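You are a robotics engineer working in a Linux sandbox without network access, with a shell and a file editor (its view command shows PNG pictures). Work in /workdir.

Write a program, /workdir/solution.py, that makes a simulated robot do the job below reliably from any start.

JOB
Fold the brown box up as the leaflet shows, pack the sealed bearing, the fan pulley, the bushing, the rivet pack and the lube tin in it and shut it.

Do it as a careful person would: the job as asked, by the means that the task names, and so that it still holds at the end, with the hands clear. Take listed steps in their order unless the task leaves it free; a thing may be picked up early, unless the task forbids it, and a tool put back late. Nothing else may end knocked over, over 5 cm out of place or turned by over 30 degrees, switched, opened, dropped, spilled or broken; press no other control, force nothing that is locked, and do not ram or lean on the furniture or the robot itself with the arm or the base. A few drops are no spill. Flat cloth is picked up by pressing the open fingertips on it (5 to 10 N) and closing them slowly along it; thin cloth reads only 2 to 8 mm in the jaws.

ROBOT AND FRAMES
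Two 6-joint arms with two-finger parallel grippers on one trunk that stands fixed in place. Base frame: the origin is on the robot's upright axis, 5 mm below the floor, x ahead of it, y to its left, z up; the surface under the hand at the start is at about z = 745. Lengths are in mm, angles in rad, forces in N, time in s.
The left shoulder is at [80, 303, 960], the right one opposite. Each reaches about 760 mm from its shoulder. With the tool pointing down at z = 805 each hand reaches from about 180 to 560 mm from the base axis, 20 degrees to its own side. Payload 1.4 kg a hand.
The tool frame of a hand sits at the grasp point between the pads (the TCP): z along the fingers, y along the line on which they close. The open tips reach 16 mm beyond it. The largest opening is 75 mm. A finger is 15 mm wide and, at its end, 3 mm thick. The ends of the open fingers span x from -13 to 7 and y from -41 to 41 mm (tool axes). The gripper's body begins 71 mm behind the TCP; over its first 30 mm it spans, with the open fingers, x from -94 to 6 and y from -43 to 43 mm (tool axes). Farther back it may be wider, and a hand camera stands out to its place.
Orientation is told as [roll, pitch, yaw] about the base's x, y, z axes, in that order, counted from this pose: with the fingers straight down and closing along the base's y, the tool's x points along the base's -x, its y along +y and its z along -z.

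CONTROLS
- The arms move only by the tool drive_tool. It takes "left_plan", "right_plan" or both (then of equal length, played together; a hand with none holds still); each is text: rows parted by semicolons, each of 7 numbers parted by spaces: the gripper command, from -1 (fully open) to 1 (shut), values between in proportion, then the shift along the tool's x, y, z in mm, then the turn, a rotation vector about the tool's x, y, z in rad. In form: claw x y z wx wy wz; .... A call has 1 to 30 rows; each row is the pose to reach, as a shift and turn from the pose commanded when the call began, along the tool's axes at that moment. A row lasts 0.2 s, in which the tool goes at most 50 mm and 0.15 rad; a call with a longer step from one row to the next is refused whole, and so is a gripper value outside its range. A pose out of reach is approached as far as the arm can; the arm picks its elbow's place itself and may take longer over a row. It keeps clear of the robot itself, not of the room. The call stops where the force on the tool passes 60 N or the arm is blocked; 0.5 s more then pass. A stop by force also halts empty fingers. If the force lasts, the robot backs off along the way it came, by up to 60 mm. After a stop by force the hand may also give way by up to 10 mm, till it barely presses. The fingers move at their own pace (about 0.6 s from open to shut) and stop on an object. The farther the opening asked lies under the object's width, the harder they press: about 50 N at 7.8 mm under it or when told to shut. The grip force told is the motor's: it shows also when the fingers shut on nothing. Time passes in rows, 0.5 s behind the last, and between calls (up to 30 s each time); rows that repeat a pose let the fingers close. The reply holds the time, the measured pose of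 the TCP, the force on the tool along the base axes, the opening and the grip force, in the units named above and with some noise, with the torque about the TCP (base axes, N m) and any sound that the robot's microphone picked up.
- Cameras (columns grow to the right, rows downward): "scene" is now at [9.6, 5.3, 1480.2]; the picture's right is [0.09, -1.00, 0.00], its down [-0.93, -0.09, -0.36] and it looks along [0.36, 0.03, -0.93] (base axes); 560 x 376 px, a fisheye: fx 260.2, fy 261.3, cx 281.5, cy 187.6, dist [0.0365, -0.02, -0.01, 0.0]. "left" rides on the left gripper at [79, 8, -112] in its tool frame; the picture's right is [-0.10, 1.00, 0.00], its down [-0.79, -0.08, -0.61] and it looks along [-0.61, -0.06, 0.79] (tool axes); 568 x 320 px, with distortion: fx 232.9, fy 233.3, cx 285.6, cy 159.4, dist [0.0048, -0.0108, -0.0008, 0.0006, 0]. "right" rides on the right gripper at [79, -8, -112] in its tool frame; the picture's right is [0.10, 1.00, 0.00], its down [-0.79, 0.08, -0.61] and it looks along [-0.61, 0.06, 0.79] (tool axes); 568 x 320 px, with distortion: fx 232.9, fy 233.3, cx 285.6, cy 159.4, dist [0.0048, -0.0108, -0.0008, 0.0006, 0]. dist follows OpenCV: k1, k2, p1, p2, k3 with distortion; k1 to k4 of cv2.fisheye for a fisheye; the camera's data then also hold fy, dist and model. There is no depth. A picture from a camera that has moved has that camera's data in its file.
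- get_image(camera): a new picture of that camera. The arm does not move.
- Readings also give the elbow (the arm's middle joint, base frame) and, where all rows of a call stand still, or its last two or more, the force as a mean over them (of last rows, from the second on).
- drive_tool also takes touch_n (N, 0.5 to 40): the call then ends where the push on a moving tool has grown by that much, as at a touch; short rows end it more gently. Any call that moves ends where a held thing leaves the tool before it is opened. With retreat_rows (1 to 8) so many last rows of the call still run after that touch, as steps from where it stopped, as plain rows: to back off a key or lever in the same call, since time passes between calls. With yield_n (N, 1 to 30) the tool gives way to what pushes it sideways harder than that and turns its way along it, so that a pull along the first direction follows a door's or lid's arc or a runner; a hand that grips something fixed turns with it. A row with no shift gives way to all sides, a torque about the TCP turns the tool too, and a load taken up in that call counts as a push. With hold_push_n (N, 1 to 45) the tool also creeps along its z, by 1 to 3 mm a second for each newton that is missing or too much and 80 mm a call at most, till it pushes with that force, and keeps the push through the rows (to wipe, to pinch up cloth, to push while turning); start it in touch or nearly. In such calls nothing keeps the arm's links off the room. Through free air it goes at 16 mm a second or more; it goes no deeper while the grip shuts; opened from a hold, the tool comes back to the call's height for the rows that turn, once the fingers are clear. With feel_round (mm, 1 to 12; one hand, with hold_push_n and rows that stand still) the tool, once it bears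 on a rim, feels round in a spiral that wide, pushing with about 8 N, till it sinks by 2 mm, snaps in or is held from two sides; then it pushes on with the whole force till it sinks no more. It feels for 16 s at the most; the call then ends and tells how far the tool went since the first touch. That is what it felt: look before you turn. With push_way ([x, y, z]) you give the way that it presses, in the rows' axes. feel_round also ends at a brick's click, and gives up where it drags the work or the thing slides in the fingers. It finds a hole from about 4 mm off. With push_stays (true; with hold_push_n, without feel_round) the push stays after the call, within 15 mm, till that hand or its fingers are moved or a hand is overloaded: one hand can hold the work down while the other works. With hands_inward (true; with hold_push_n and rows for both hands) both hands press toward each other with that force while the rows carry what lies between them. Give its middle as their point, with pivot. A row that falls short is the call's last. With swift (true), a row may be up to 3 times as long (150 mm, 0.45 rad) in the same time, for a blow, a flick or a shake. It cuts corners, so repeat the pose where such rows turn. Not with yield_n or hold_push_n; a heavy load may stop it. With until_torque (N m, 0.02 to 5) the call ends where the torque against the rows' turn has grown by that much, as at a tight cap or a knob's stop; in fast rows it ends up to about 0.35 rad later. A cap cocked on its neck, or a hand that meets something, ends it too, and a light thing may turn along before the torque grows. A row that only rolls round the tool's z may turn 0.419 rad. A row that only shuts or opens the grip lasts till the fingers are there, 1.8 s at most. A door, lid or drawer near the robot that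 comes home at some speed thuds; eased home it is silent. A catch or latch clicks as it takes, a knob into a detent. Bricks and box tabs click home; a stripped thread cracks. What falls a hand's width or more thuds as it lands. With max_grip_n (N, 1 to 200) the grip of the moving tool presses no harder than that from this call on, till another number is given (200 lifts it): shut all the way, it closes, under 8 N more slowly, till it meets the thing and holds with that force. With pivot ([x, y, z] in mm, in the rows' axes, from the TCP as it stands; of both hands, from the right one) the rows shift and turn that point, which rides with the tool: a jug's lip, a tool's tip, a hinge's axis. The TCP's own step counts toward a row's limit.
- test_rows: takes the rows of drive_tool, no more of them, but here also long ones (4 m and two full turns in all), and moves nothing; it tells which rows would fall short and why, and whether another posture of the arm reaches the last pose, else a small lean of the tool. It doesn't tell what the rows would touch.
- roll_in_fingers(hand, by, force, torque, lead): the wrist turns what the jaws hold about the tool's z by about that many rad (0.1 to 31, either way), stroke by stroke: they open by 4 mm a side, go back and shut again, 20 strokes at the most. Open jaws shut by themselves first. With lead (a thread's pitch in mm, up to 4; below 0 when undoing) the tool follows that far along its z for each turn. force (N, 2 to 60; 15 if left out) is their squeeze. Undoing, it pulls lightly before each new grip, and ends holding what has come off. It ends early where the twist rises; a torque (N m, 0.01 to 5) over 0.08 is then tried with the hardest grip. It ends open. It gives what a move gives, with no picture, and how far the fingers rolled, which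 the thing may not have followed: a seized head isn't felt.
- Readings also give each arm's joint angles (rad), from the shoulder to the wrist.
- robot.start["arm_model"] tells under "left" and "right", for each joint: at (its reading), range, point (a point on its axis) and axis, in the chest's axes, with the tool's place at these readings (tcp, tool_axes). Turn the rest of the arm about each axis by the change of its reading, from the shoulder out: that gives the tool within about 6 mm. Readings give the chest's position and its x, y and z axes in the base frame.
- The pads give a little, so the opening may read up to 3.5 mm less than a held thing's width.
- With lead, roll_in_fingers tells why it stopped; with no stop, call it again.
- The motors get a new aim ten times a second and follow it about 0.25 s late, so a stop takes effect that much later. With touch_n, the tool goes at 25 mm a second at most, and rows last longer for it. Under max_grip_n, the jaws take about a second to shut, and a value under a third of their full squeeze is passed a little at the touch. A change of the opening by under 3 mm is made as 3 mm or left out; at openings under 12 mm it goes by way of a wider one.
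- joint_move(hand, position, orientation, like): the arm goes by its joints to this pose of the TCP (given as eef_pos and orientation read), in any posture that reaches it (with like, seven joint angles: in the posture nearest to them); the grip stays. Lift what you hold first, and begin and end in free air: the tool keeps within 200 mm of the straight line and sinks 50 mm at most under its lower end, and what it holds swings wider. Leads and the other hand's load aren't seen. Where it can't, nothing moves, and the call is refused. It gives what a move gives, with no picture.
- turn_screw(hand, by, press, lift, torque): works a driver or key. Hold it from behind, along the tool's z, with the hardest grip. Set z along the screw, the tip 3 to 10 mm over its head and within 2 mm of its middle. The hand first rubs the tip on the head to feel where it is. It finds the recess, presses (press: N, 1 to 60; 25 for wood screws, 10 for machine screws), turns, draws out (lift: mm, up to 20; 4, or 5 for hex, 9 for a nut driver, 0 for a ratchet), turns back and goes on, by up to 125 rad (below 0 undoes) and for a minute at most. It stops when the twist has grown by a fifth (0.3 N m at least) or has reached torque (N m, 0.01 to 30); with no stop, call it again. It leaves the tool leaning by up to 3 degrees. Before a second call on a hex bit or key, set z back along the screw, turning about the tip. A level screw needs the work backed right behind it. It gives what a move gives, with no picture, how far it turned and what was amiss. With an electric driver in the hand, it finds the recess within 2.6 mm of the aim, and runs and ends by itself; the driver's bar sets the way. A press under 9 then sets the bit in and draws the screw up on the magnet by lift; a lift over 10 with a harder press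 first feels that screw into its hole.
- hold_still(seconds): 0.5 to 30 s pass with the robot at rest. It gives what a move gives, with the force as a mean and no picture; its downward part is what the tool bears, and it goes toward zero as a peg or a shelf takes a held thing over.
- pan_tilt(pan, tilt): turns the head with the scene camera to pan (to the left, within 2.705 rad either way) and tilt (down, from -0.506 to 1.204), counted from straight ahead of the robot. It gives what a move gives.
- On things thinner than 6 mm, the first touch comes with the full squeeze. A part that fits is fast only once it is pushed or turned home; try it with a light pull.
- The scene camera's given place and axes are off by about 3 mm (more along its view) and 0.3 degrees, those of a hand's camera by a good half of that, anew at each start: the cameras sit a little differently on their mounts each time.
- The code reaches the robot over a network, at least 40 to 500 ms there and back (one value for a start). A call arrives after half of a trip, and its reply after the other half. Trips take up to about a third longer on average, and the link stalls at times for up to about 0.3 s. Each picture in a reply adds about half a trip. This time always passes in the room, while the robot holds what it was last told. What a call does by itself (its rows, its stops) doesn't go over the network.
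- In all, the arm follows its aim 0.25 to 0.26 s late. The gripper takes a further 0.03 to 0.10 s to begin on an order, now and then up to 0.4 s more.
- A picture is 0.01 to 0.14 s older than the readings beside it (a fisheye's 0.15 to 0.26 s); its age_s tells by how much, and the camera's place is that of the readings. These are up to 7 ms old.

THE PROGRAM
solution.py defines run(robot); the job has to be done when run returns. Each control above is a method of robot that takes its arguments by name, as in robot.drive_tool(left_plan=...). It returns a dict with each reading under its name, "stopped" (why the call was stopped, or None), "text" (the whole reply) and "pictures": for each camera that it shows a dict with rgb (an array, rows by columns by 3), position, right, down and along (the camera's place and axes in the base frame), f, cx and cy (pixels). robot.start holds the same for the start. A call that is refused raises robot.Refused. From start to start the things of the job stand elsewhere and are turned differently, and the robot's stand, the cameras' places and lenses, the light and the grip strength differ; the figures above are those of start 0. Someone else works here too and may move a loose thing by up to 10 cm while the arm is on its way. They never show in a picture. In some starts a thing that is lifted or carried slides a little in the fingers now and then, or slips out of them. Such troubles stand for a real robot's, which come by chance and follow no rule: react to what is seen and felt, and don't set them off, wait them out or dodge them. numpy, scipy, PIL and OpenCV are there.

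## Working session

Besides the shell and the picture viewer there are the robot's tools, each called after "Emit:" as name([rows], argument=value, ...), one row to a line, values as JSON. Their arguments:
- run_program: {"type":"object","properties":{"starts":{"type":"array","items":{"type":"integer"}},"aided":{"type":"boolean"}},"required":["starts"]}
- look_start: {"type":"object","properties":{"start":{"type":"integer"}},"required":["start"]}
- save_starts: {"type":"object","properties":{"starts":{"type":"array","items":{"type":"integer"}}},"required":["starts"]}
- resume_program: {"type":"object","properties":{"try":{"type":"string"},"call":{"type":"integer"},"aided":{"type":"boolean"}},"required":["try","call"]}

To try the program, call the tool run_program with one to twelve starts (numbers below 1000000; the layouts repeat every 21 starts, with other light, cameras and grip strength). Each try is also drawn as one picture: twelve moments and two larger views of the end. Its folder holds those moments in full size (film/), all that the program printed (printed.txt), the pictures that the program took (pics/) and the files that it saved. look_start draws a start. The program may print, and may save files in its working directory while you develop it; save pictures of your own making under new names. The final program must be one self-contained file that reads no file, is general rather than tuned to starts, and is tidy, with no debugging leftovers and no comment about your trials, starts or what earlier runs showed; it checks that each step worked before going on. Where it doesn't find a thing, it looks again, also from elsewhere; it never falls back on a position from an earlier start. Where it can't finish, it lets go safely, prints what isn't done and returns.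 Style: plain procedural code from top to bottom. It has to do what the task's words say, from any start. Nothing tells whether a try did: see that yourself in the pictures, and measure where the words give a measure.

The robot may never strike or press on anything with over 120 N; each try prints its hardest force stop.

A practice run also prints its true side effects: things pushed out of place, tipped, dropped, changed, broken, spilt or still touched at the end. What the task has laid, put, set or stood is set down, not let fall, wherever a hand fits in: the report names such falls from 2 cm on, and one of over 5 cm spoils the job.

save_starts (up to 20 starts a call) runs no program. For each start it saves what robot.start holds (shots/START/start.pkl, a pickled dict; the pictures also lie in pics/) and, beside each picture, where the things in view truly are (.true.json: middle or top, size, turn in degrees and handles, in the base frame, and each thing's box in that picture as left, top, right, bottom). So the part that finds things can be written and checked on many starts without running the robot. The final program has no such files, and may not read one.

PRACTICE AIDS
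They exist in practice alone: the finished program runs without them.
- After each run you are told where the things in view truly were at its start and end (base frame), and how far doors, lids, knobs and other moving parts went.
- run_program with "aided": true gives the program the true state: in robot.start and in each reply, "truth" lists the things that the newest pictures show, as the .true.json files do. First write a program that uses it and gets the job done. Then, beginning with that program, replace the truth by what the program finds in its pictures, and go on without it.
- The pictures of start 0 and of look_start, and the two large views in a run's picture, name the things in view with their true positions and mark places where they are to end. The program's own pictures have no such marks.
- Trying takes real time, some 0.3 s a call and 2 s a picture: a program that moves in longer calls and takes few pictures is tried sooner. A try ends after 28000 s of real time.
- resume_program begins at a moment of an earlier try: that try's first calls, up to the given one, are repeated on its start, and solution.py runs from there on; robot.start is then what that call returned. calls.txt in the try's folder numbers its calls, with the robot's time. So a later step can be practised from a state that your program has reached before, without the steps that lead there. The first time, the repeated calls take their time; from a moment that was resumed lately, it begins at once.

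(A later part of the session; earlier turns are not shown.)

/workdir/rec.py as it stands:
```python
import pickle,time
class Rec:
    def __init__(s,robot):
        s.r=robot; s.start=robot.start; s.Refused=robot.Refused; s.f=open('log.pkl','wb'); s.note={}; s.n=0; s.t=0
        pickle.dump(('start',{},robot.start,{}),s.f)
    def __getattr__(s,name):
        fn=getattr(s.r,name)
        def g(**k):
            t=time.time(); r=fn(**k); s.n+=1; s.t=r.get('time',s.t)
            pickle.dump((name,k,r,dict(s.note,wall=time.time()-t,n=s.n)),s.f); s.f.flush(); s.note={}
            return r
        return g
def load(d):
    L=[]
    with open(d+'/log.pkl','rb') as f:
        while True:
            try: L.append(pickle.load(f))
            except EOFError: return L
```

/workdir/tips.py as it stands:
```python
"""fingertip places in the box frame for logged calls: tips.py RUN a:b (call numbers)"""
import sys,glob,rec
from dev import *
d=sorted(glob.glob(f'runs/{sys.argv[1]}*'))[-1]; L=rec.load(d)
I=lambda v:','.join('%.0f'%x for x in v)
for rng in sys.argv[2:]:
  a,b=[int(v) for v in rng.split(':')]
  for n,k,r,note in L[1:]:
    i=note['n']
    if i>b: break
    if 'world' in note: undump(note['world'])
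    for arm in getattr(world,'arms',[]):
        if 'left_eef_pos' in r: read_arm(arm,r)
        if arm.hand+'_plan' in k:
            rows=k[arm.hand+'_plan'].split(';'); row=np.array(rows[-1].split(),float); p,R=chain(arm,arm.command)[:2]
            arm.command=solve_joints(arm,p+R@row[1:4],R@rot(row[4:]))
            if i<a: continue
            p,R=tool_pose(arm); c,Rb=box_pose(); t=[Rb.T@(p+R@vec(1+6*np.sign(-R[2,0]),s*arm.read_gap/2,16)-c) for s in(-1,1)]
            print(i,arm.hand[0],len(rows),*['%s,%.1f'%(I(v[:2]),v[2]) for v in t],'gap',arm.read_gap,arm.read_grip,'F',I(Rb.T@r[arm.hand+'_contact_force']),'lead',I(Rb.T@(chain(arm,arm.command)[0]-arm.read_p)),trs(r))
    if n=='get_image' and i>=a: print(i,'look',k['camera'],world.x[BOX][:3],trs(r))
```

```bash
cd /workdir; cat runs/066_start33/log.txt | cut -c1-220 | head -50
```

```text
blank 0.64
leaflet 0.85 [746. -96.] table -3 288 720 -568 1240
cal [0.9 0.9 1. 0.9 0.9 0.9 0.9 1. ]
cal [0.9 0.9 1. 1. 0.9 1. 0.9 0.9]
leaflet 0.84 [750. -100.] table -3 288 720 -576 1248
saw fan pulley [442. -299.] 0.90
saw bushing [344. -218.] 0.89
saw rivet pack [706. 294.] 0.84
saw lube tin [454. 378.] 0.80
saw sealed bearing [510. -452.] 0.76
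## 47 fold the left side t95
plan fold the left side r [-25.0,1.0,0.5] [] 0.53
L50 0.97 @498,-20,-3 err5,-4,0,0
short 2.2
short 2.3
short 1.9
 edge [58.5,50.0,15.8] tip -111,-32,-5 F -7,0,37 Ls=23 box=(487,-17,743,-4,0)
 pinch 19 [58.5,48.1] want 43 tip -109,-30,-1 F -4,1,29 Ls=6
L64 0.97 Ls7
short 1.6
short 1.5
 edge [66.2,64.4,15.0] tip -91,-29,-6 F -8,1,32 Ls=28
 pinch 19 [66.2,49.6] want 50 tip -101,-27,-1 F -2,1,28 Ls=47
L77 0.97 Ls21
 pinch 22 [68.1,54.8] want 67 tip -85,-27,-1 F -4,0,30 Ls=70
L86 0.97 Ls32(36)
 pinch 26 [58.8,37.0] want 84 tip -82,-28,-1 F -2,0,29 Ls=102
L95 0.94 Ls45(56) err8,-3,0,0
 pinch 33 [53.6,31.4] want 115 tip -74,-27,-1 F -5,0,31 Ls=122
L104 0.95 Ls62(67)
 pinch 44 [55.1,29.2] want 140 tip -64,-26,-1 F -2,0,30 Lbe=-9 Lfe=-9 Ls=139
L114 0.97 Ls83 @491,-21,-4 err4,-3,0,0
## 118 fold the right side t218
slide [410. -120. -3.]
carry 39.76654653634273 4.17
park fan pulley r [442.5 -299. 741.8 0. 0.3] [375. -475. 741.8 0. 0.3]
see fan pulley 0.88 [0. -1.] 52.0 err [4. -5.]
 at tip -34,-274,1 F 0,1,2 Lbe=0 Lfe=0 Ls=82
width 52.2
 put tip -97,-449,0 F -2,1,4 
see fan pulley 0.90 [-1. 2.5] 52.0 err [3. -6.]
carry 39.95925242477131 4.1
park bushing r [344.5 -218.5 741.8 2.9 0.4] [450. -525. 741.8 0. 0.4]
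see bushing 0.55 [-1. 1.] 35.0 err [2. -4.]
 at tip -138,-208,1 F 0,0,2 
width 34.8
 put tip -17,-496,1 F -2,0,3 
see bushing 0.86 [0. 0.] 35.0 err [2. -7.]
choose slide the box l [0.0,0.0,-1.0,0.2] 0.99
L153 0.96 @412,-117,-3
```

View /workdir/runs/066_start33/film.png

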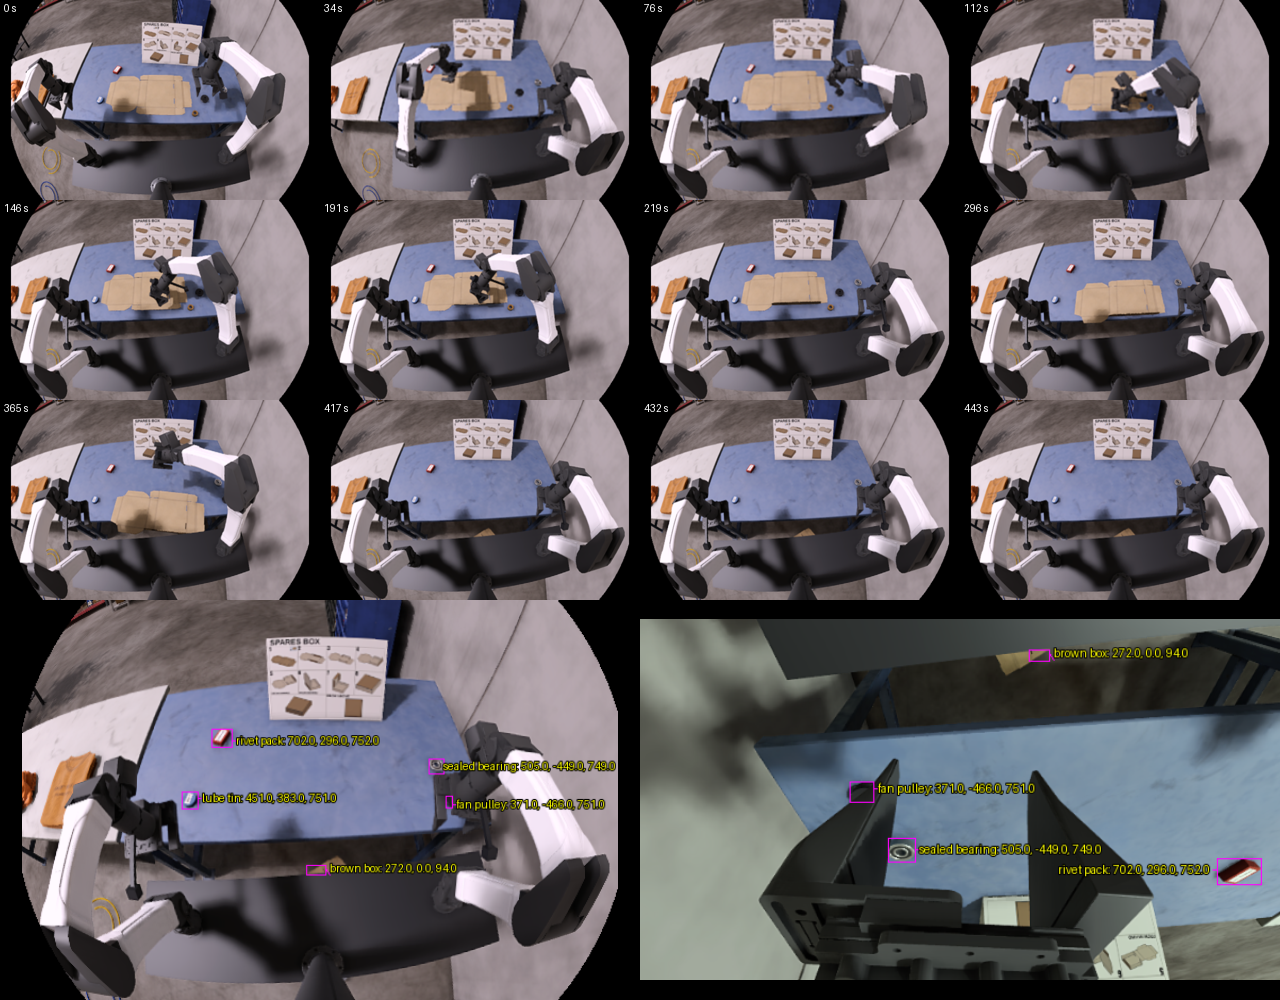

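```bash
cd /workdir && cat runs/066_start33/log.txt | cut -c1-220 | sed -n 50,72p; python tips.py 066_start33 154:185 | cut -c1-170; cat mont.py
```

```text
L153 0.96 @412,-117,-3
plan fold the right side r [0.0,-1.0,0.2] [] 0.68
 edge [np.float64(66.92268050715494),61.0,15.3] tip 83,-2,-4 F 8,0,28 Rs=21 box=(410,-114,743,-3,0)
 pinch 19 [np.float64(66.92268050715494),47.4] want 43 tip 87,-2,-3 F 2,1,20 Rs=16
L167 0.95 Rs24(16)
 pinch 23 [67.3,44.0] want 71 tip 85,0,-2 F 5,1,17 Rs=46 box=(397,-112,743,-3,0)
L176 0.93 Rs37(26) @403,-115,-3
 pinch 28 [65.1,44.0] want 95 tip 86,2,7 F 1,-1,3 Rs=49 box=(381,-109,743,-4,0)
L185 0.74 Rs14(34) @387,-112,-4 err8,-4,0,0
 pinch 20 [54.0,47.7] want 58 tip 102,7,3 F 2,2,3 Rs=23 box=(313,-98,743,-12,0)
L194 0.71 Rs29(25) @319,-102,-12 err13,-5,0,0
 pinch 25 [54.0,41.1] want 79 tip 124,19,2 F 2,2,7 Rs=21 box=(265,-89,743,-18,0)
HEARD heard: thud
L203 0.76 Rs42 @130,-102,-2 err-142,-102,649,151
CUT right hand out of reach,approached as far as the arm can ["row 6 (row 6: the arm would meet the robot's body; short by 9.0 mm and 0.035 rad)"]
 pinch 31 [46.6,32.9] want 115 tip 170,37,-1 F -14,-2,29 box=(272,0,94,-153,152)
CUT right hand out of reach,approached as far as the arm can ["row 1 (row 1: the arm would meet the robot's body; short by 46.0 mm and 0.105 rad)"]
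CUT stopped in row 4 (right hand): the arm was blocked (hand on something outside); the commanded pose is now the measured one []
CUT right hand out of reach,approached as far as the arm can ["row 4 (row 4: the arm would meet the robot's body; short by 26.0 mm and 0.105 rad)"]
POOR 0.11
L217 0.41 Rs62 @116,-105,-3 err-156,-105,649,150
TROUBLE the box does not look as it should
CUT right hand out of reach,approached as far as the arm can ["row 1 (row 1: the arm would meet the robot's body; short by 19.0 mm and 0.07 rad)"]
154 r 16 155,7,73.9 83,7,54.8 gap 75.1 0.0 F -3,-2,0 lead 7,9,-4 Ls=82 box=(407,-113,743,-3,0)
155 look scene [ 412.1 -116.9  743.3] 
156 look right [ 412.1 -116.9  743.3] 
157 r 7 165,2,4.5 90,2,5.7 gap 75.1 0.1 F -6,-1,1 lead -0,-1,-8 
158 r 8 154,-2,-8.9 80,-2,-5.4 gap 74.4 0.1 F -6,-1,31 lead -24,-16,-98 
159 r 5 150,-2,-8.1 83,-2,-4.9 gap 67.7 6.2 F -4,-1,29 lead -24,-15,-99 
160 r 2 144,-3,-12.0 82,-3,-8.5 gap 62.5 13.2 F 7,1,33 lead -77,-24,-103 box=(410,-114,743,-3,0)
161 r 9 141,-2,9.3 82,-2,-3.9 gap 61.0 15.3 F 8,-0,28 lead -115,-41,-88 Rs=21
162 r 4 130,-2,23.8 86,-2,-2.5 gap 51.4 0.0 F 4,1,19 lead -110,-48,-87 Rs=16
164 r 8 160,1,32.4 89,1,11.4 gap 74.7 0.1 F -3,-1,2 lead -8,-5,-13 
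165 r 4 156,-0,75.0 84,-1,55.7 gap 74.7 0.2 F -1,0,-2 lead 3,1,21 
166 look scene [ 411.2 -117.5  743.3] 
167 look right [ 411.2 -117.5  743.3] 
168 r 8 155,-3,11.4 80,-2,9.5 gap 74.7 0.1 F -0,-1,1 lead -4,1,-16 
169 r 8 151,-1,-3.4 77,-1,-4.5 gap 74.4 0.1 F 0,1,29 lead -39,-21,-95 
170 r 5 145,-1,-3.0 78,-1,-3.2 gap 67.3 9.2 F -0,1,32 lead -36,-21,-96 
171 r 7 127,-0,26.2 79,-0,-2.4 gap 56.2 5.7 F 4,2,21 lead -109,-49,-87 Rs=58
173 r 8 158,0,31.9 86,1,11.0 gap 75.1 0.0 F -4,-2,1 lead -8,-4,-13 Rs=26 box=(397,-112,743,-3,0)
174 r 4 154,2,76.2 82,2,56.4 gap 75.1 0.1 F 0,0,-3 lead -0,7,21 
175 look scene [ 412.7 -117.5  743.3] 
176 look right [ 412.7 -117.5  743.3] 
177 r 8 138,-2,13.2 63,-1,11.4 gap 75.1 0.2 F 0,-0,2 lead -4,1,-17 
178 r 8 136,1,-1.1 62,2,-2.9 gap 74.7 0.0 F 1,-0,30 lead -37,-21,-91 
179 r 5 128,1,-3.6 63,1,-4.2 gap 65.1 10.7 F -0,-1,30 lead -33,-21,-89 
180 r 7 107,2,24.5 63,3,-2.2 gap 51.4 5.8 F 4,1,21 lead -115,-53,-86 Rs=73
182 r 9 201,38,168.7 144,43,120.6 gap 74.7 0.0 F -0,-1,-2 lead -64,-36,-126 Rs=34 box=(379,-108,743,-4,0)
183 r 4 183,32,255.8 129,39,204.5 gap 74.7 0.0 F 4,2,-0 lead -40,-25,-130 
184 look scene [ 403.2 -115.   743.3] 
185 look right [ 403.2 -115.   743.3] 
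import sys,cv2,glob,numpy as np
d=sys.argv[1]
if not d.startswith('runs'): d=sorted(glob.glob(f'runs/{d}*'))[-1]
sel=sys.argv[2:]; fs=sorted(glob.glob(d+'/pics/*.png'),key=lambda f:int(f.split('/')[-1].split('_')[0]))
if sel and ':' in sel[0]:
    a=[int(v) if v else None for v in sel[0].split(':')]
    fs=[f for f in fs if len(sel)<2 or sel[1] in f.split('/')[-1]][slice(*a)]
elif sel: fs=[f for f in fs if str(int(f.split('/')[-1].split('_')[0])) in sel]
ims=[]
for f in fs:
    im=cv2.imread(f)
    im=cv2.resize(im[70:250,120:440],(568,320),interpolation=cv2.INTER_CUBIC) if 'scene' in f else im[::-1,::-1].copy()
    cv2.putText(im,f.split('/')[-1][:-4],(4,16),0,.5,(0,255,255),1); ims.append(im)
n=3 if len(ims)>4 else 2
while len(ims)%n: ims.append(ims[0]*0)
cv2.imwrite('v/a.png',np.vstack([np.hstack(ims[i:i+n]) for i in range(0,len(ims),n)]))
```

```bash
cd /workdir && python - <<'E'
import rec,glob
L=rec.load('runs/066_start33')
for n,k,r,note in L[180:183]:
    print(note['n'],n,{a:b for a,b in k.items() if 'plan' not in a},r['stopped'],[l for l in r['text'].split('\n') if not l.startswith(('left','chest','head'))])
for d in sorted(glob.glob('runs/066*')+glob.glob('runs/049*')):
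    for n,k,r,note in rec.load(d)[1:]:
        if r.get('stopped') and n!='drive_tool': print(d,note['n'],n,r['stopped'])
E
```

```text
180 drive_tool {'max_grip_n': 11} None ['time: 345.2', 'right_eef_pos: [480.3, -105.4, 772.2]', 'right_orientation: [-0.576, -0.176, 1.59]', 'right_contact_force: [4.5, 0.4, 21.1]', 'right_wrist_torque: [-0.05, 0.2, 0.12]', 'right_finger_gap: 51.4', 'right_grip_force: 5.8', 'right_joint angles: [0.571, 0.667, 0.0, 1.988, -0.091, 1.731, -1.016]', 'right_elbow: [214.0, -201.0, 1168.0]', "right joints allow a turn about the tool's z of: [3.142, -1.047]"]
181 hold_still {'seconds': 2} stopped (right hand): the force on the tool passed its limit at 60 N (the readings are from after the stop); the commanded pose is now the measured one ['time: 346.2', 'right_eef_pos: [488.7, -105.2, 779.1]', 'right_orientation: [-0.618, -0.187, 1.581]', 'right_contact_force: [0.7, -0.6, 2.7]', 'right_mean force: [4.77, -0.37, 20.32]', 'right_wrist_torque: [-0.01, 0.08, -0.02]', 'right_finger_gap: 44.0', 'right_grip_force: 1.0', 'right_joint angles: [0.567, 0.663, 0.0, 1.986, -0.127, 1.751, -1.012]', 'right_elbow: [213.9, -202.0, 1168.0]', 'stops so far: 1, the hardest at 60 N', 'stopped (right hand): the force on the tool passed its limit at 60 N (the readings are from after the stop); the commanded pose is now the measured one']
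182 drive_tool {} None ['time: 348.6', 'right_eef_pos: [566.4, -80.5, 898.4]', 'right_orientation: [-0.738, -0.288, 1.662]', 'right_contact_force: [-0.1, -0.5, -2.1]', 'right_wrist_torque: [0.03, -0.05, -0.03]', 'right_finger_gap: 74.7', 'right_grip_force: 0.0', 'right_joint angles: [0.503, 0.585, 0.0, 1.627, 0.15, 1.648, -1.079]', 'right_elbow: [205.0, -220.0, 1179.8]', "right joints allow a turn about the tool's z of: [3.142, -0.873]", 'stops so far: 1, the hardest at 60 N']
runs/066_start33 181 hold_still stopped (right hand): the force on the tool passed its limit at 60 N (the readings are from after the stop); the commanded pose is now the measured one
```

```bash
cd /workdir && cat runs/066_start32/log.txt | grep -v "^ pinch\|^short\|^ edge\|^cal\|^ press\|^ down" | cut -c1-200
```

```text
blank 0.58
leaflet 0.88 [758. 228.] table 5 304 712 -592 1224
leaflet 0.85 [762. 224.] table 5 304 720 -600 1240
saw fan pulley [697. -198.] 0.91
saw rivet pack [560. 470.] 0.84
saw bushing [602. -290.] 0.82
saw lube tin [412. 320.] 0.81
saw sealed bearing [428. -249.] 0.76
## 47 fold the left side t110
plan fold the left side r [0.0,1.0,0.3] [] 0.9
L50 0.96 @481,-1,-29 err-5,-4,3,0
L64 0.96 Ls19 @485,-6,-30
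L73 0.96 Ls33
L82 0.94 Ls50(55)
L91 0.94 Ls62(66)
L101 0.95 Ls83 @487,-11,-30
## 105 fold the right side t228
slide [410. -120. -3.]
carry 39.76654653634273 4.17
park sealed bearing r [428.5 -249. 734.1 0. 0.3] [425. -475. 734.1 0. 0.3]
see sealed bearing 0.69 [-1.5 -3.5] 52.0 err [-3. -2.]
 at tip 61,-234,2 F 1,0,2 Ls=83
width 49.4
 put tip 164,-431,0 F -1,0,4 Lbe=0
see sealed bearing 0.70 [-4. 2.5] 52.0 err [-4. -2.]
choose slide the box l [0.0,0.0,-1.0,0.2] 0.99
L127 0.96 @414,-116,-2
plan fold the right side r [0.0,-1.0,0.2] [] 0.73
L141 0.94 Rs21 @408,-118,-2
L150 0.94 Rs35(32)
L159 0.94 Rs49(42) err0,-2,3,0
L168 0.95 Rs60 @395,-115,-3
L178 0.97 Rs82(79)
L182 0.91 @391,-114,-3
## 182 fold the left front ear t397
plan fold the left front ear r [-1.0,0.0,-2.6] [-50.0,200.0,0.0,0.3] 0.83
 ear tip -83,-60,25 F 4,0,-1 Lfe=142
L195 0.91 Ls79 Lfe83
## 201 fold the right front ear t449
plan fold the right front ear r [1.0,0.0,-2.6] [-50.0,200.0,0.0,0.3] 1.0
 ear tip 83,-57,28 F -1,0,-2 Rfe=143 Rs=78
L214 0.90 Rfe85 err-5,-3,3,0
## 220 fold the left back ear t502
plan fold the left back ear r [-1.0,0.0,-2.6] [50.0,280.0,3.1,-0.3] 0.44
 ear tip -66,77,25 F 3,3,0 Lbe=100 Ls=89
L232 0.83 Lbe62(58)
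## 238 fold the left back ear t551
plan fold the left back ear l [-1.0,0.0,-2.6] [0.0,-155.0,1.0,-0.3] 0.76
 ear tip -91,52,23 F 3,-5,-1 Lbe=155 Lfe=83 Ls=78 Rfe=85 box=(396,-114,733,-3,0)
L250 0.94 Ls79 Lbe91
## 256 fold the right back ear t597
plan fold the right back ear l [1.0,0.2,-2.1] [-50.0,-155.0,0.0,-0.3] 0.24
L261 0.94 @396,-116,-3 err0,-2,3,0
 ear tip 68,75,27 F -5,4,2 Lbe=91 Rbe=108 Rs=87
L268 0.97 Rbe63
## 274 fold the right back ear t645
plan fold the right back ear r [1.0,0.1,-1.6] [-50.0,280.0,0.0,0.6] 0.71
L279 0.91 @390,-116,-3 err-5,-3,3,0
 ear tip 92,48,23 F -2,0,1 B=5 Lid=2 Rbe=161 Rs=81 box=(391,-113,747,-4,7)
L286 0.88 Rbe94
## 292 lift the inner wall t693
slide [435. -120. -3.]
choose slide the box r [0.0,0.0,1.0,0.2] 0.99
L302 0.91 Ls79 @436,-121,-3
plan lift the inner wall r [0.0,-1.0,0.2] [] 0.99
L318 0.91 I25
## 322 fold the front wall t751
plan raise the front wall r [0.0,-1.0,0.0] [-30.0,70.0,1.0,0.6] 0.86
L327 0.90 err-5,-7,3,0
 under tip -1,-175,-2 F 3,-2,-2 B=0 I=26 T=1
 clamp 2.4 tip -1,-162,20 F -3,2,0 F=5 I=37 T=5
1.1 F=29 I=29 | 1.1 F=57 I=20 T=1 | 1.1 F=85 I=12 Lfe=88 Rfe=88 T=-2
L339 0.92 F46 @435,-126,-4
## 345 lock the inner wall t804
plan roll the inner wall over r [40.0,-1.0,0.0] [0.0,115.0,1.0,0.3] 0.7
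CUT stopped in row 2 (right hand): the held thing left the tool; the commanded pose is now the measured one []
 squeeze tip [-34. 7. 23.] rail [45. 6. 105.] gap 8.4 37.0 F [-2. -0. 9.] [90.6,55.3,122.9,87.6] (440.0,-119.0,733.0,-4.0,0)
 tight tip [-40. 6. 23.] rail [68. 6. 58.] gap 8.4 36.6 F [0. 1. 7.] [90.5,59.0,120.4,87.9] (440.0,-119.0,733.0,-4.0,0)
 tight tip [-46. 7. 24.] rail [63. 4. 57.] gap 8.4 36.6 F [-5. 0. 0.] [90.5,60.9,118.6,88.0] (437.0,-119.0,733.0,-5.0,0)
 tight tip [-46. 8. 25.] rail [63. 6. 58.] gap 8.4 37.0 F [-6. -1. -0.] [90.5,60.8,118.7,88.0] (437.0,-119.0,733.0,-5.0,0)
L390 0.96 F45(52) T40(35) I74(71) @436,-122,-5 err-2,-2,3,0
## 390 lock the inner wall t929
plan roll the inner wall over r [40.0,-1.0,0.0] [0.0,115.0,1.0,0.3] 0.7
 squeeze tip [-35. 8. 43.] rail [46. 3. 123.] gap 23.0 58.4 F [-2. -6. 24.] [90.9,-5.2,115.7,83.9] (438.0,-118.0,733.0,-5.0,0)
L409 0.92 T24(14)
## 409 lock the inner wall t979
plan roll the inner wall over r [40.0,-1.0,0.0] [0.0,115.0,1.0,0.3] 0.7
 squeeze tip [-35. -1. 14.] rail [44. 0. 96.] gap 8.4 39.7 F [-4. -2. 8.] [90.4,62.7,117.0,88.0] (438.0,-119.0,733.0,-5.0,0)
 tight tip [-29. -1. 14.] rail [78. 4. 54.] gap 8.4 58.2 F [-9. -5. 5.] [90.4,62.6,117.1,88.1] (448.0,-119.0,733.0,-3.0,0)
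HEARD heard: click,click
L431 0.92 Ls89 Rs90 Lfe90 Rfe90 F89 T82(79) I98 @446,-124,-3
## 431 fold the left wing t1040
plan fold the left wing l [0.0,-1.0,0.3] [] 0.93
L447 0.94 Lw22
L456 0.93 Lw44
L466 0.92 Lw94
## 470 fold the right wing t1121
slide [410. -120. -3.]
choose slide the box r [0.0,0.0,1.0,0.2] 0.99
L480 0.92 @412,-120,-3
plan fold the right wing l [0.0,1.0,0.2] [] 0.58
L494 0.92 Rw25
L503 0.91 Rw45
L513 0.91 Rw94
L517 0.92 @407,-120,-3
## 517 fold the flap t1225
plan fold the flap l [0.0,1.0,0.2] [] 0.99
L531 0.91 Fl25(30) @409,-115,-3
L540 0.91 Fl49
L549 0.89 Fl59(56)
## 553 lift the lid t1299
plan lift the lid l [25.0,1.0,0.7] [-30.0,-20.0,3.1,0.6] 0.38
L558 0.89 @404,-112,-4 err-6,2,3,-1
L567 0.91 B21 Lid4(0)
## 573 raise the back wall t1355
carry 39.76654653634273 4.17
park lube tin l [412. 319.5 734.1 0. 0.3] [400. 500. 734.1 1. 0.3]
see lube tin 0.85 [-1. 1.] 46.0 err [-1. -2.]
 at tip -17,443,2 F 0,0,1 B=23 Fl=56
width 47.3
 put tip -44,617,1 F 0,0,7 
see lube tin 0.80 [-2.5 -1.5] 46.0 err [0. -2.]
plan raise the back wall l [0.0,-0.5,-0.2] [0.0,-40.0,3.1,0.6] -0.07
L590 0.86 @409,-108,-3
L601 0.91 B38(42) Lid12(8) @411,-115,-3 err-2,-3,3,-1
## 601 pack the bushing t1459
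carry 90.95911745072226 4.1
pack bushing r [601.5 -290. 734.1 1.6 0.4] [411.5 -106.4 737.1 3.1 0.4]
see bushing 0.83 [-2.5 -5. ] 38.0 err [-6. -6.]
 at tip 190,-172,0 F 0,0,1 B=42 Lid=8 box=(413,-112,733,-2,0)
width 39.6
 put tip -3,1,5 F -1,-1,4 
see bushing 0.22 [-6. 24.5] 35.0 err [-5. 22.]
saw bushing [410. -108.] 0.79
## 617 pack the rivet pack t1494
carry 282.95911745072226 2.63
pack rivet pack l [559.5 470. 734.1 1.7 0.4] [365.5 -147.3 737.1 1.3 0.4]
see rivet pack 0.81 [1.5 4. ] 37.0 err [-1. -1.]
 at tip 116,594,1 F 1,0,1 
width 38.4
 put tip -51,-32,4 F -1,0,4 
see rivet pack 0.67 [0.5 2. ] 37.0 err [-2. -0.]
## 634 pack the lube tin t1541
carry 221.9824823400569 2.97
pack lube tin l [397.5 498.5 734.1 0.8 0.1] [369.6 -61.4 737.1 0. 0.1]
see lube tin 0.82 [-1. 1.] 46.0 err [-0. -2.]
 at tip -50,623,3 F 0,0,1 
width 47.3
 put tip -45,62,5 F -2,2,4 
see lube tin 0.76 [0. 0.] 46.0 err [-2. -1.]
## 651 pack the fan pulley t1586
carry 90.0740964781013 2.91
pack fan pulley r [697. -197.5 734.1 1.8 0.7] [453.7 -145.5 737.1 3.1 0.7]
see fan pulley 0.56 [8. 0.] 52.0 err [5. -2.]
 at tip 295,-71,1 F -2,1,1 
width 55.9
 put tip 39,-35,4 F -5,-2,4 
see fan pulley 0.29 [2. 22.] 52.0 err [5. 30.]
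saw fan pulley [449. -155.] 0.83
## 667 pack the sealed bearing t1619
carry 90.95911745072226 3.9
pack sealed bearing r [421. -472.5 734.1 0. 0.4] [448.9 -70.7 737.1 2.4 0.4]
see sealed bearing 0.65 [0. -3.5] 52.0 err [-4. -6.]
 at tip 32,-356,3 F 1,0,1 
width 49.4
 put tip 31,40,6 F 0,0,6 
see sealed bearing 0.40 [-1.5 -1. ] 48.0 err [-3. -3.]
TROUBLE not found: sealed bearing
L708 0.95 Lfe87 Lbe101(91) Rbe99 F85(90) T87(79) I113(100) Fl55 Rw89
## 733 end t1773
```

```bash
cd /workdir && cat src/g_look.py; grep -n "^def \|^[A-Z_]* = " src/g_find.py src/f_see.py
```

```text
# ---------------------------------------------------------------- looking

def hand_axes(closing, pitch=0.0, down=-EZ):
    """Tool axes with the jaws along a direction and the body leaning toward the camera's side."""
    z = blend(down, -cross(closing, down), pitch)
    return np.stack([cross(closing, z), closing + 0 * z, z], -1)


def everything_but(arm, *parts):
    return fixed_blocks() + card_blocks() + part_blocks(*parts) + [table_block()] + arm_blocks(other(arm))


def viewpoints(arm, targets, low, high, room):
    """Postures in free air near some points, with the share of these that the hand camera sees."""
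    random = np.random.default_rng(1)
    count = 1500
    p = random.choice(targets, count) + random.uniform([-90, -90, low], [90, 90, high], (count, 3))
    R = rot(random.uniform(-0.6, 0.6, (count, 3)) * [1, 1, 0]) \
        @ hand_axes(blend(EY, -EX, random.uniform(-2.2, 2.2, count)), np.full(count, 0.25))
    q = true_joints_for(arm, p, R)
    good = np.nonzero(joint_margin(arm, q) > 0.15)[0]
    good = good[clearance(arm, q[good], 75.0, everything_but(arm)) > room]
    local = ((targets - p[good, None]) @ R[good] - arm.camera[0]) @ arm.camera[1]
    seen = (sample(arm.blind, lens(arm.optics, local), 1) == 0) & (local[..., 2] > 0.5 * norm(local))
    return q[good], seen.mean(1)


def calibrate(arm, count=8):
    """Find an arm's errors from views of the flat blank in postures as unlike as can be."""
    rim = (np.abs(EDGE_POINTS[:, 0]) > 130) | (np.abs(EDGE_POINTS[:, 1] - 80) > 270)
    targets = card_points(world.x, EDGE_POINTS[rim][::4], EDGE_PANEL[rim][::4])
    views, visited = [], []
    while len(views) < count:
        if len(visited) > 2 * count:
            raise Failed("the %s camera does not show the blank" % arm.hand)
        q, seen = viewpoints(arm, targets, 50, 170, 35 if len(views) > 1 else 75)
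        if not len(q):
            break
        novelty = np.min([norm((q - before) * [2, 2, 1.5, 1, 1, 0.6]) for before in visited] or [1], 0)
        visited.append(q[np.argmax(novelty * np.minimum(seen, 0.4 if len(views) > 1 else 1))])
        travel_joints(arm, visited[-1], 75.0)
        view = take_view(arm)
        if fit_view(view):
            views.append(view)
    rest(arm)
    return views


def calibrate_arms():
    before = world.spread.copy()
    scene = take_view()
    fit_view(scene)
    taken = [calibrate(arm) for arm in world.arms]
    world.spread = before
    fit_view(scene)
    for views in filter(None, taken):
        fit_fingertips(views)
        log("cal", [round(fit_view(view), 2) for view in views])  # DEV


# ---------------------------------------------------------------- following the box

def slab_points():
    """Points round both faces of each panel: place, step to the next point, panel number."""
    found = []
    for item, face in product(PANELS.values(), (-1.2, 1.2)):
        for a, b in zip(item.outline, np.roll(item.outline, -1, 0)):
            count = int(norm(b - a) / 16) + 1
            found += [np.r_[a + k / count * (b - a) + face * EZ, (b - a) / count, item.index] for k in range(count)]
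    found = np.array(found)
    return found[:, :3], found[:, 3:6], found[:, 6].astype(int)


SLAB_POINTS, SLAB_STEPS, SLAB_PANEL = slab_points()


def add_evidence(view):
    """Give a view its votes for and against card, and its brightness gradient."""
    usable = view.hidden + covered(view, part_blocks()) == 0
    votes, light = card_votes(view.warmth), cv2.GaussianBlur(np.log(view.colour.sum(-1) + 40), (0, 0), 0.7)
    view.zoom, view.pose = 1 if view.arm else 2, camera_pose(view, world.x)
    view.votes = cv2.resize(np.where(view.over_table, votes, np.minimum(votes, 0)) * usable, None,
                            fx=view.zoom, fy=view.zoom)
    view.gradient = np.dstack(np.gradient(light)[::-1]) * usable[..., None]
    return view


def silhouette(view, points):
    """The pixels of a view's votes that the card covers."""
    local = (points - view.pose[0]) @ view.pose[1]
    ahead = local[:, 2] > 0.1 * norm(local)
    pixels = np.int32(16 * (view.zoom * (lens(view.picture, local[ahead]) + 0.5) - 0.5))
    mask = np.zeros(view.votes.shape, np.uint8)
    for corners in filter(len, np.split(pixels, np.nonzero(np.diff(SLAB_PANEL[ahead]))[0] + 1)):
        cv2.fillConvexPoly(mask, cv2.convexHull(corners), 1, shift=4)
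    return mask


def support(views, states, names=()):
    """How well the views bear out each state, by the card's silhouette and by these panels' free edges."""
    points, scores = card_points(states, SLAB_POINTS, SLAB_PANEL), np.zeros(len(states))
    for view, k in product(views, range(len(states))):
        mask = silhouette(view, points[k])
        scores[k] += cv2.mean(view.votes, mask)[0] * cv2.countNonZero(mask)
    for item in (PANELS[name] for name in names):
        free = (SLAB_PANEL == item.index) & ((SLAB_POINTS + SLAB_STEPS / 2 - item.hinge) @ item.outward > 1)
        ends = card_points(states, (SLAB_POINTS + SLAB_STEPS)[free], SLAB_PANEL[free])
        for view in views:
            a, b = project(view, points[:, free], view.pose), project(view, ends, view.pose)
            slope = dot(sample(view.gradient, np.linspace(a, b, 5)[1:]), unit(b - a)[..., ::-1] * [1, -1])
            strength = np.minimum(np.abs(slope) / 0.08, 1).mean(0) - 0.15 * (slope != 0).mean(0)
            scores += 2 * dot(strength, np.minimum(norm(b - a), 30))
    return scores


def fit_box(views):
    """Find the box's place and its doubtful angles; returns how well its outline then fits."""
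    doubts, expected = world.doubts, world.x.copy()
    creases, spreads = [crease(name) for name in doubts], vec(*doubts.values())
    steps = np.eye(len(world.x))[POSE + creases] \
        * np.r_[1, 1, 0.4 * DEG, np.full(len(creases), DEG)][:, None]

    def improve(changes):
        states = world.x + np.vstack([0 * world.x, changes])
        surprise = np.log1p(((states - expected)[:, creases] / spreads) ** 2).sum(1)
        best = np.argmax(support(views, states, doubts) - 50 * surprise - 3 * norm((states - expected)[:, BOX]))
        world.x = states[best]
        return best > 0

    def descend(moves, sizes):
        for size in sizes:
            while improve(size * np.vstack([moves, -moves])):
                pass

    descend(steps[:3], (12, 4, 1.5))
    for step, index, spread in zip(steps[3:], creases, spreads):
        changes = np.arange(-12 * spread, 12 * spread, 2.5 * DEG)
        improve(np.outer(changes[np.abs(world.x[index] + changes - 55 * DEG) < 65 * DEG] / DEG, step))
    descend(np.vstack([steps, np.diff(steps[3:], axis=0)]), (4, 1.5, 0.6))
    found, world.x[POSE] = world.x[POSE], expected[POSE]
    move_box(found)
    world.doubts, agreeing, count = {}, 0, 1
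    for view in views:
        mask = silhouette(view, card_points(world.x, SLAB_POINTS, SLAB_PANEL))
        votes = (view.votes * (2.0 * mask - 1))[cv2.morphologyEx(mask, cv2.MORPH_GRADIENT, np.ones((13, 13))) > 0]
        agreeing, count = agreeing + votes.sum(), count + np.abs(votes).sum()
    return agreeing / count


def look(arm=None):
    """Bring the box's state up to date, with the head and one hand or with all three cameras."""
    views = [add_evidence(take_view(camera)) for camera in [None] + ([arm] if arm else world.arms)]
    quality = fit_box(views)
    if quality < 0.7:
        log("POOR %.2f" % quality)  # DEV
        world.doubts = dict.fromkeys(list(PANELS)[1:], 7 * DEG)
        quality = fit_box(views)
    compare(quality)  # DEV
    if quality < 0.5:
        raise Failed("the box does not look as it should")
    return views


def loose_parts():
    return [name for name in PARTS if name not in world.packed]


def search_parts():
    """Look for the missing parts with the head, then with the hands where it does not see the table."""
    spots = level_grid(vec(450, 0, table_height()), vec(360, 800), 40).reshape(-1, 3)
    spots = unseen = spots[off_table(spots) < 1]
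    for arm in [None] + 4 * world.arms:
        if len(world.parts) == len(PARTS):
            return
        if arm:
            unseen = unseen if len(unseen) > 20 else spots
            near = unseen[norm(unseen - arm.shoulder) < np.minimum(norm(unseen - other(arm).shoulder) + 50, 780)]
            q, seen = viewpoints(arm, near, 130, 260, 40) if len(near) else ([], [])
            if len(q):
                travel_joints(arm, q[seen.argmax()], 75.0)
        view = take_view(arm)
        scan_table(view, [name for name in PARTS if name not in world.parts])
        origin, R = camera_pose(view, world.x)
        unseen = unseen[(sample(view.hidden, project(view, unseen), 1) > 0) | (unit(unseen - origin) @ R[:, 2] < 0.5)]
        if arm:
            rest(arm)
    if len(world.parts) < len(PARTS):
        raise Failed("not found: " + ", ".join(name for name in PARTS if name not in world.parts))


def survey():
    """Find the blank, the table, the leaflet, the arms' errors and the parts."""
    for arm in world.arms:
        take_control(arm)
    for arm in world.arms:
        rest(arm)
    for pan in (-0.1, 0.5, -0.7):
        call("pan_tilt", pan=pan, tilt=1.08)
        views = []
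        for arm in world.arms:
            travel_joints(arm, REST_JOINTS + [0.9, 0, 0, 0, 0, 0])
            views.append(take_view())
            rest(arm)
        if find_blank(*room_map(views)):
            break
    else:
        raise Failed("not found: the flat box")
    find_furniture(*room_map(views))
    lid_side = np.sign(np.cos(world.x[POSE][2]))
    world.front_arm = world.arms[int(lid_side > 0)]
    world.work_pose = vec(435, -120 * lid_side, (90 - 93 * lid_side) * DEG)
    calibrate_arms()
    find_furniture(*room_map(views))
    search_parts()


src/g_find.py:3:def level_grid(middle, half, step):
src/g_find.py:10:def correlate(image, kernel):
src/g_find.py:14:def best_match(grid, evidence, pattern, yaws):
src/g_find.py:24:def on_blank(points):
src/g_find.py:33:def room_map(views):
src/g_find.py:43:def find_blank(grid, warmth, _, seen):
src/g_find.py:54:def best_span(positions, votes):
src/g_find.py:63:def find_furniture(grid, warmth, red, seen):
src/g_find.py:101:PARTS = {
src/g_find.py:110:def features(colour):
src/g_find.py:115:def part_pattern(name, yaw, scale, step, slant, ground):
src/g_find.py:129:def match_part(view, name, grid, yaws, scales, slant, ground):
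src/g_find.py:144:def yaws_of(name, count):
src/g_find.py:148:def find_part(view, name, near, reach, ground=TABLE_COLOUR):
src/g_find.py:165:def scan_table(view, names):
src/f_see.py:4:FINGER_CORNERS = vec((7, 0, 16), (7, 3.5, 16), (-7, 0, 16), (-7, 3.5, 16), (-57, 0, -32), (-57, 19, -32),
src/f_see.py:6:TIP_CORNERS = vec((5.4, 0.6, 16), (5.4, 3, 16), (-5, 0.6, 16), (6.5, 0.6, -4), (6.5, 8, -4), (-25, 0.6, -4))
src/f_see.py:7:BODY_CORNERS = vec(*product((6, -94), (-44, 44), (-69, -100)))
src/f_see.py:8:VIEW_SPREAD = vec(0.4, 0.4, 0.4, 1e-3, 1e-3, 1e-3)      # what the model misses of a single view
src/f_see.py:11:def camera_axes(picture):
src/f_see.py:15:def make_view(picture, arm=None):
src/f_see.py:42:def card_votes(warmth):
src/f_see.py:47:def covered(view, blocks):
src/f_see.py:68:def take_view(arm=None):
src/f_see.py:74:def lens(picture, local):
src/f_see.py:89:def camera_pose(view, x, error=np.zeros(6)):
src/f_see.py:100:def project(view, points, pose=None):
src/f_see.py:105:def sample(image, pixels, outside=0.0):
src/f_see.py:115:def edge_points():
src/f_see.py:133:def card_points(x, points, panels):
src/f_see.py:139:def first_panel(origin, points, x):
src/f_see.py:153:def visible_edges(view, x, pose):
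src/f_see.py:173:def find_edges(view, edges, reach):
src/f_see.py:189:def fit_view(view):
src/f_see.py:222:def find_fingertips(views):
src/f_see.py:240:def fit_fingertips(views):
src/f_see.py:251:def correct(slope, surprise, noise):
src/f_see.py:258:def begin(robot):
```

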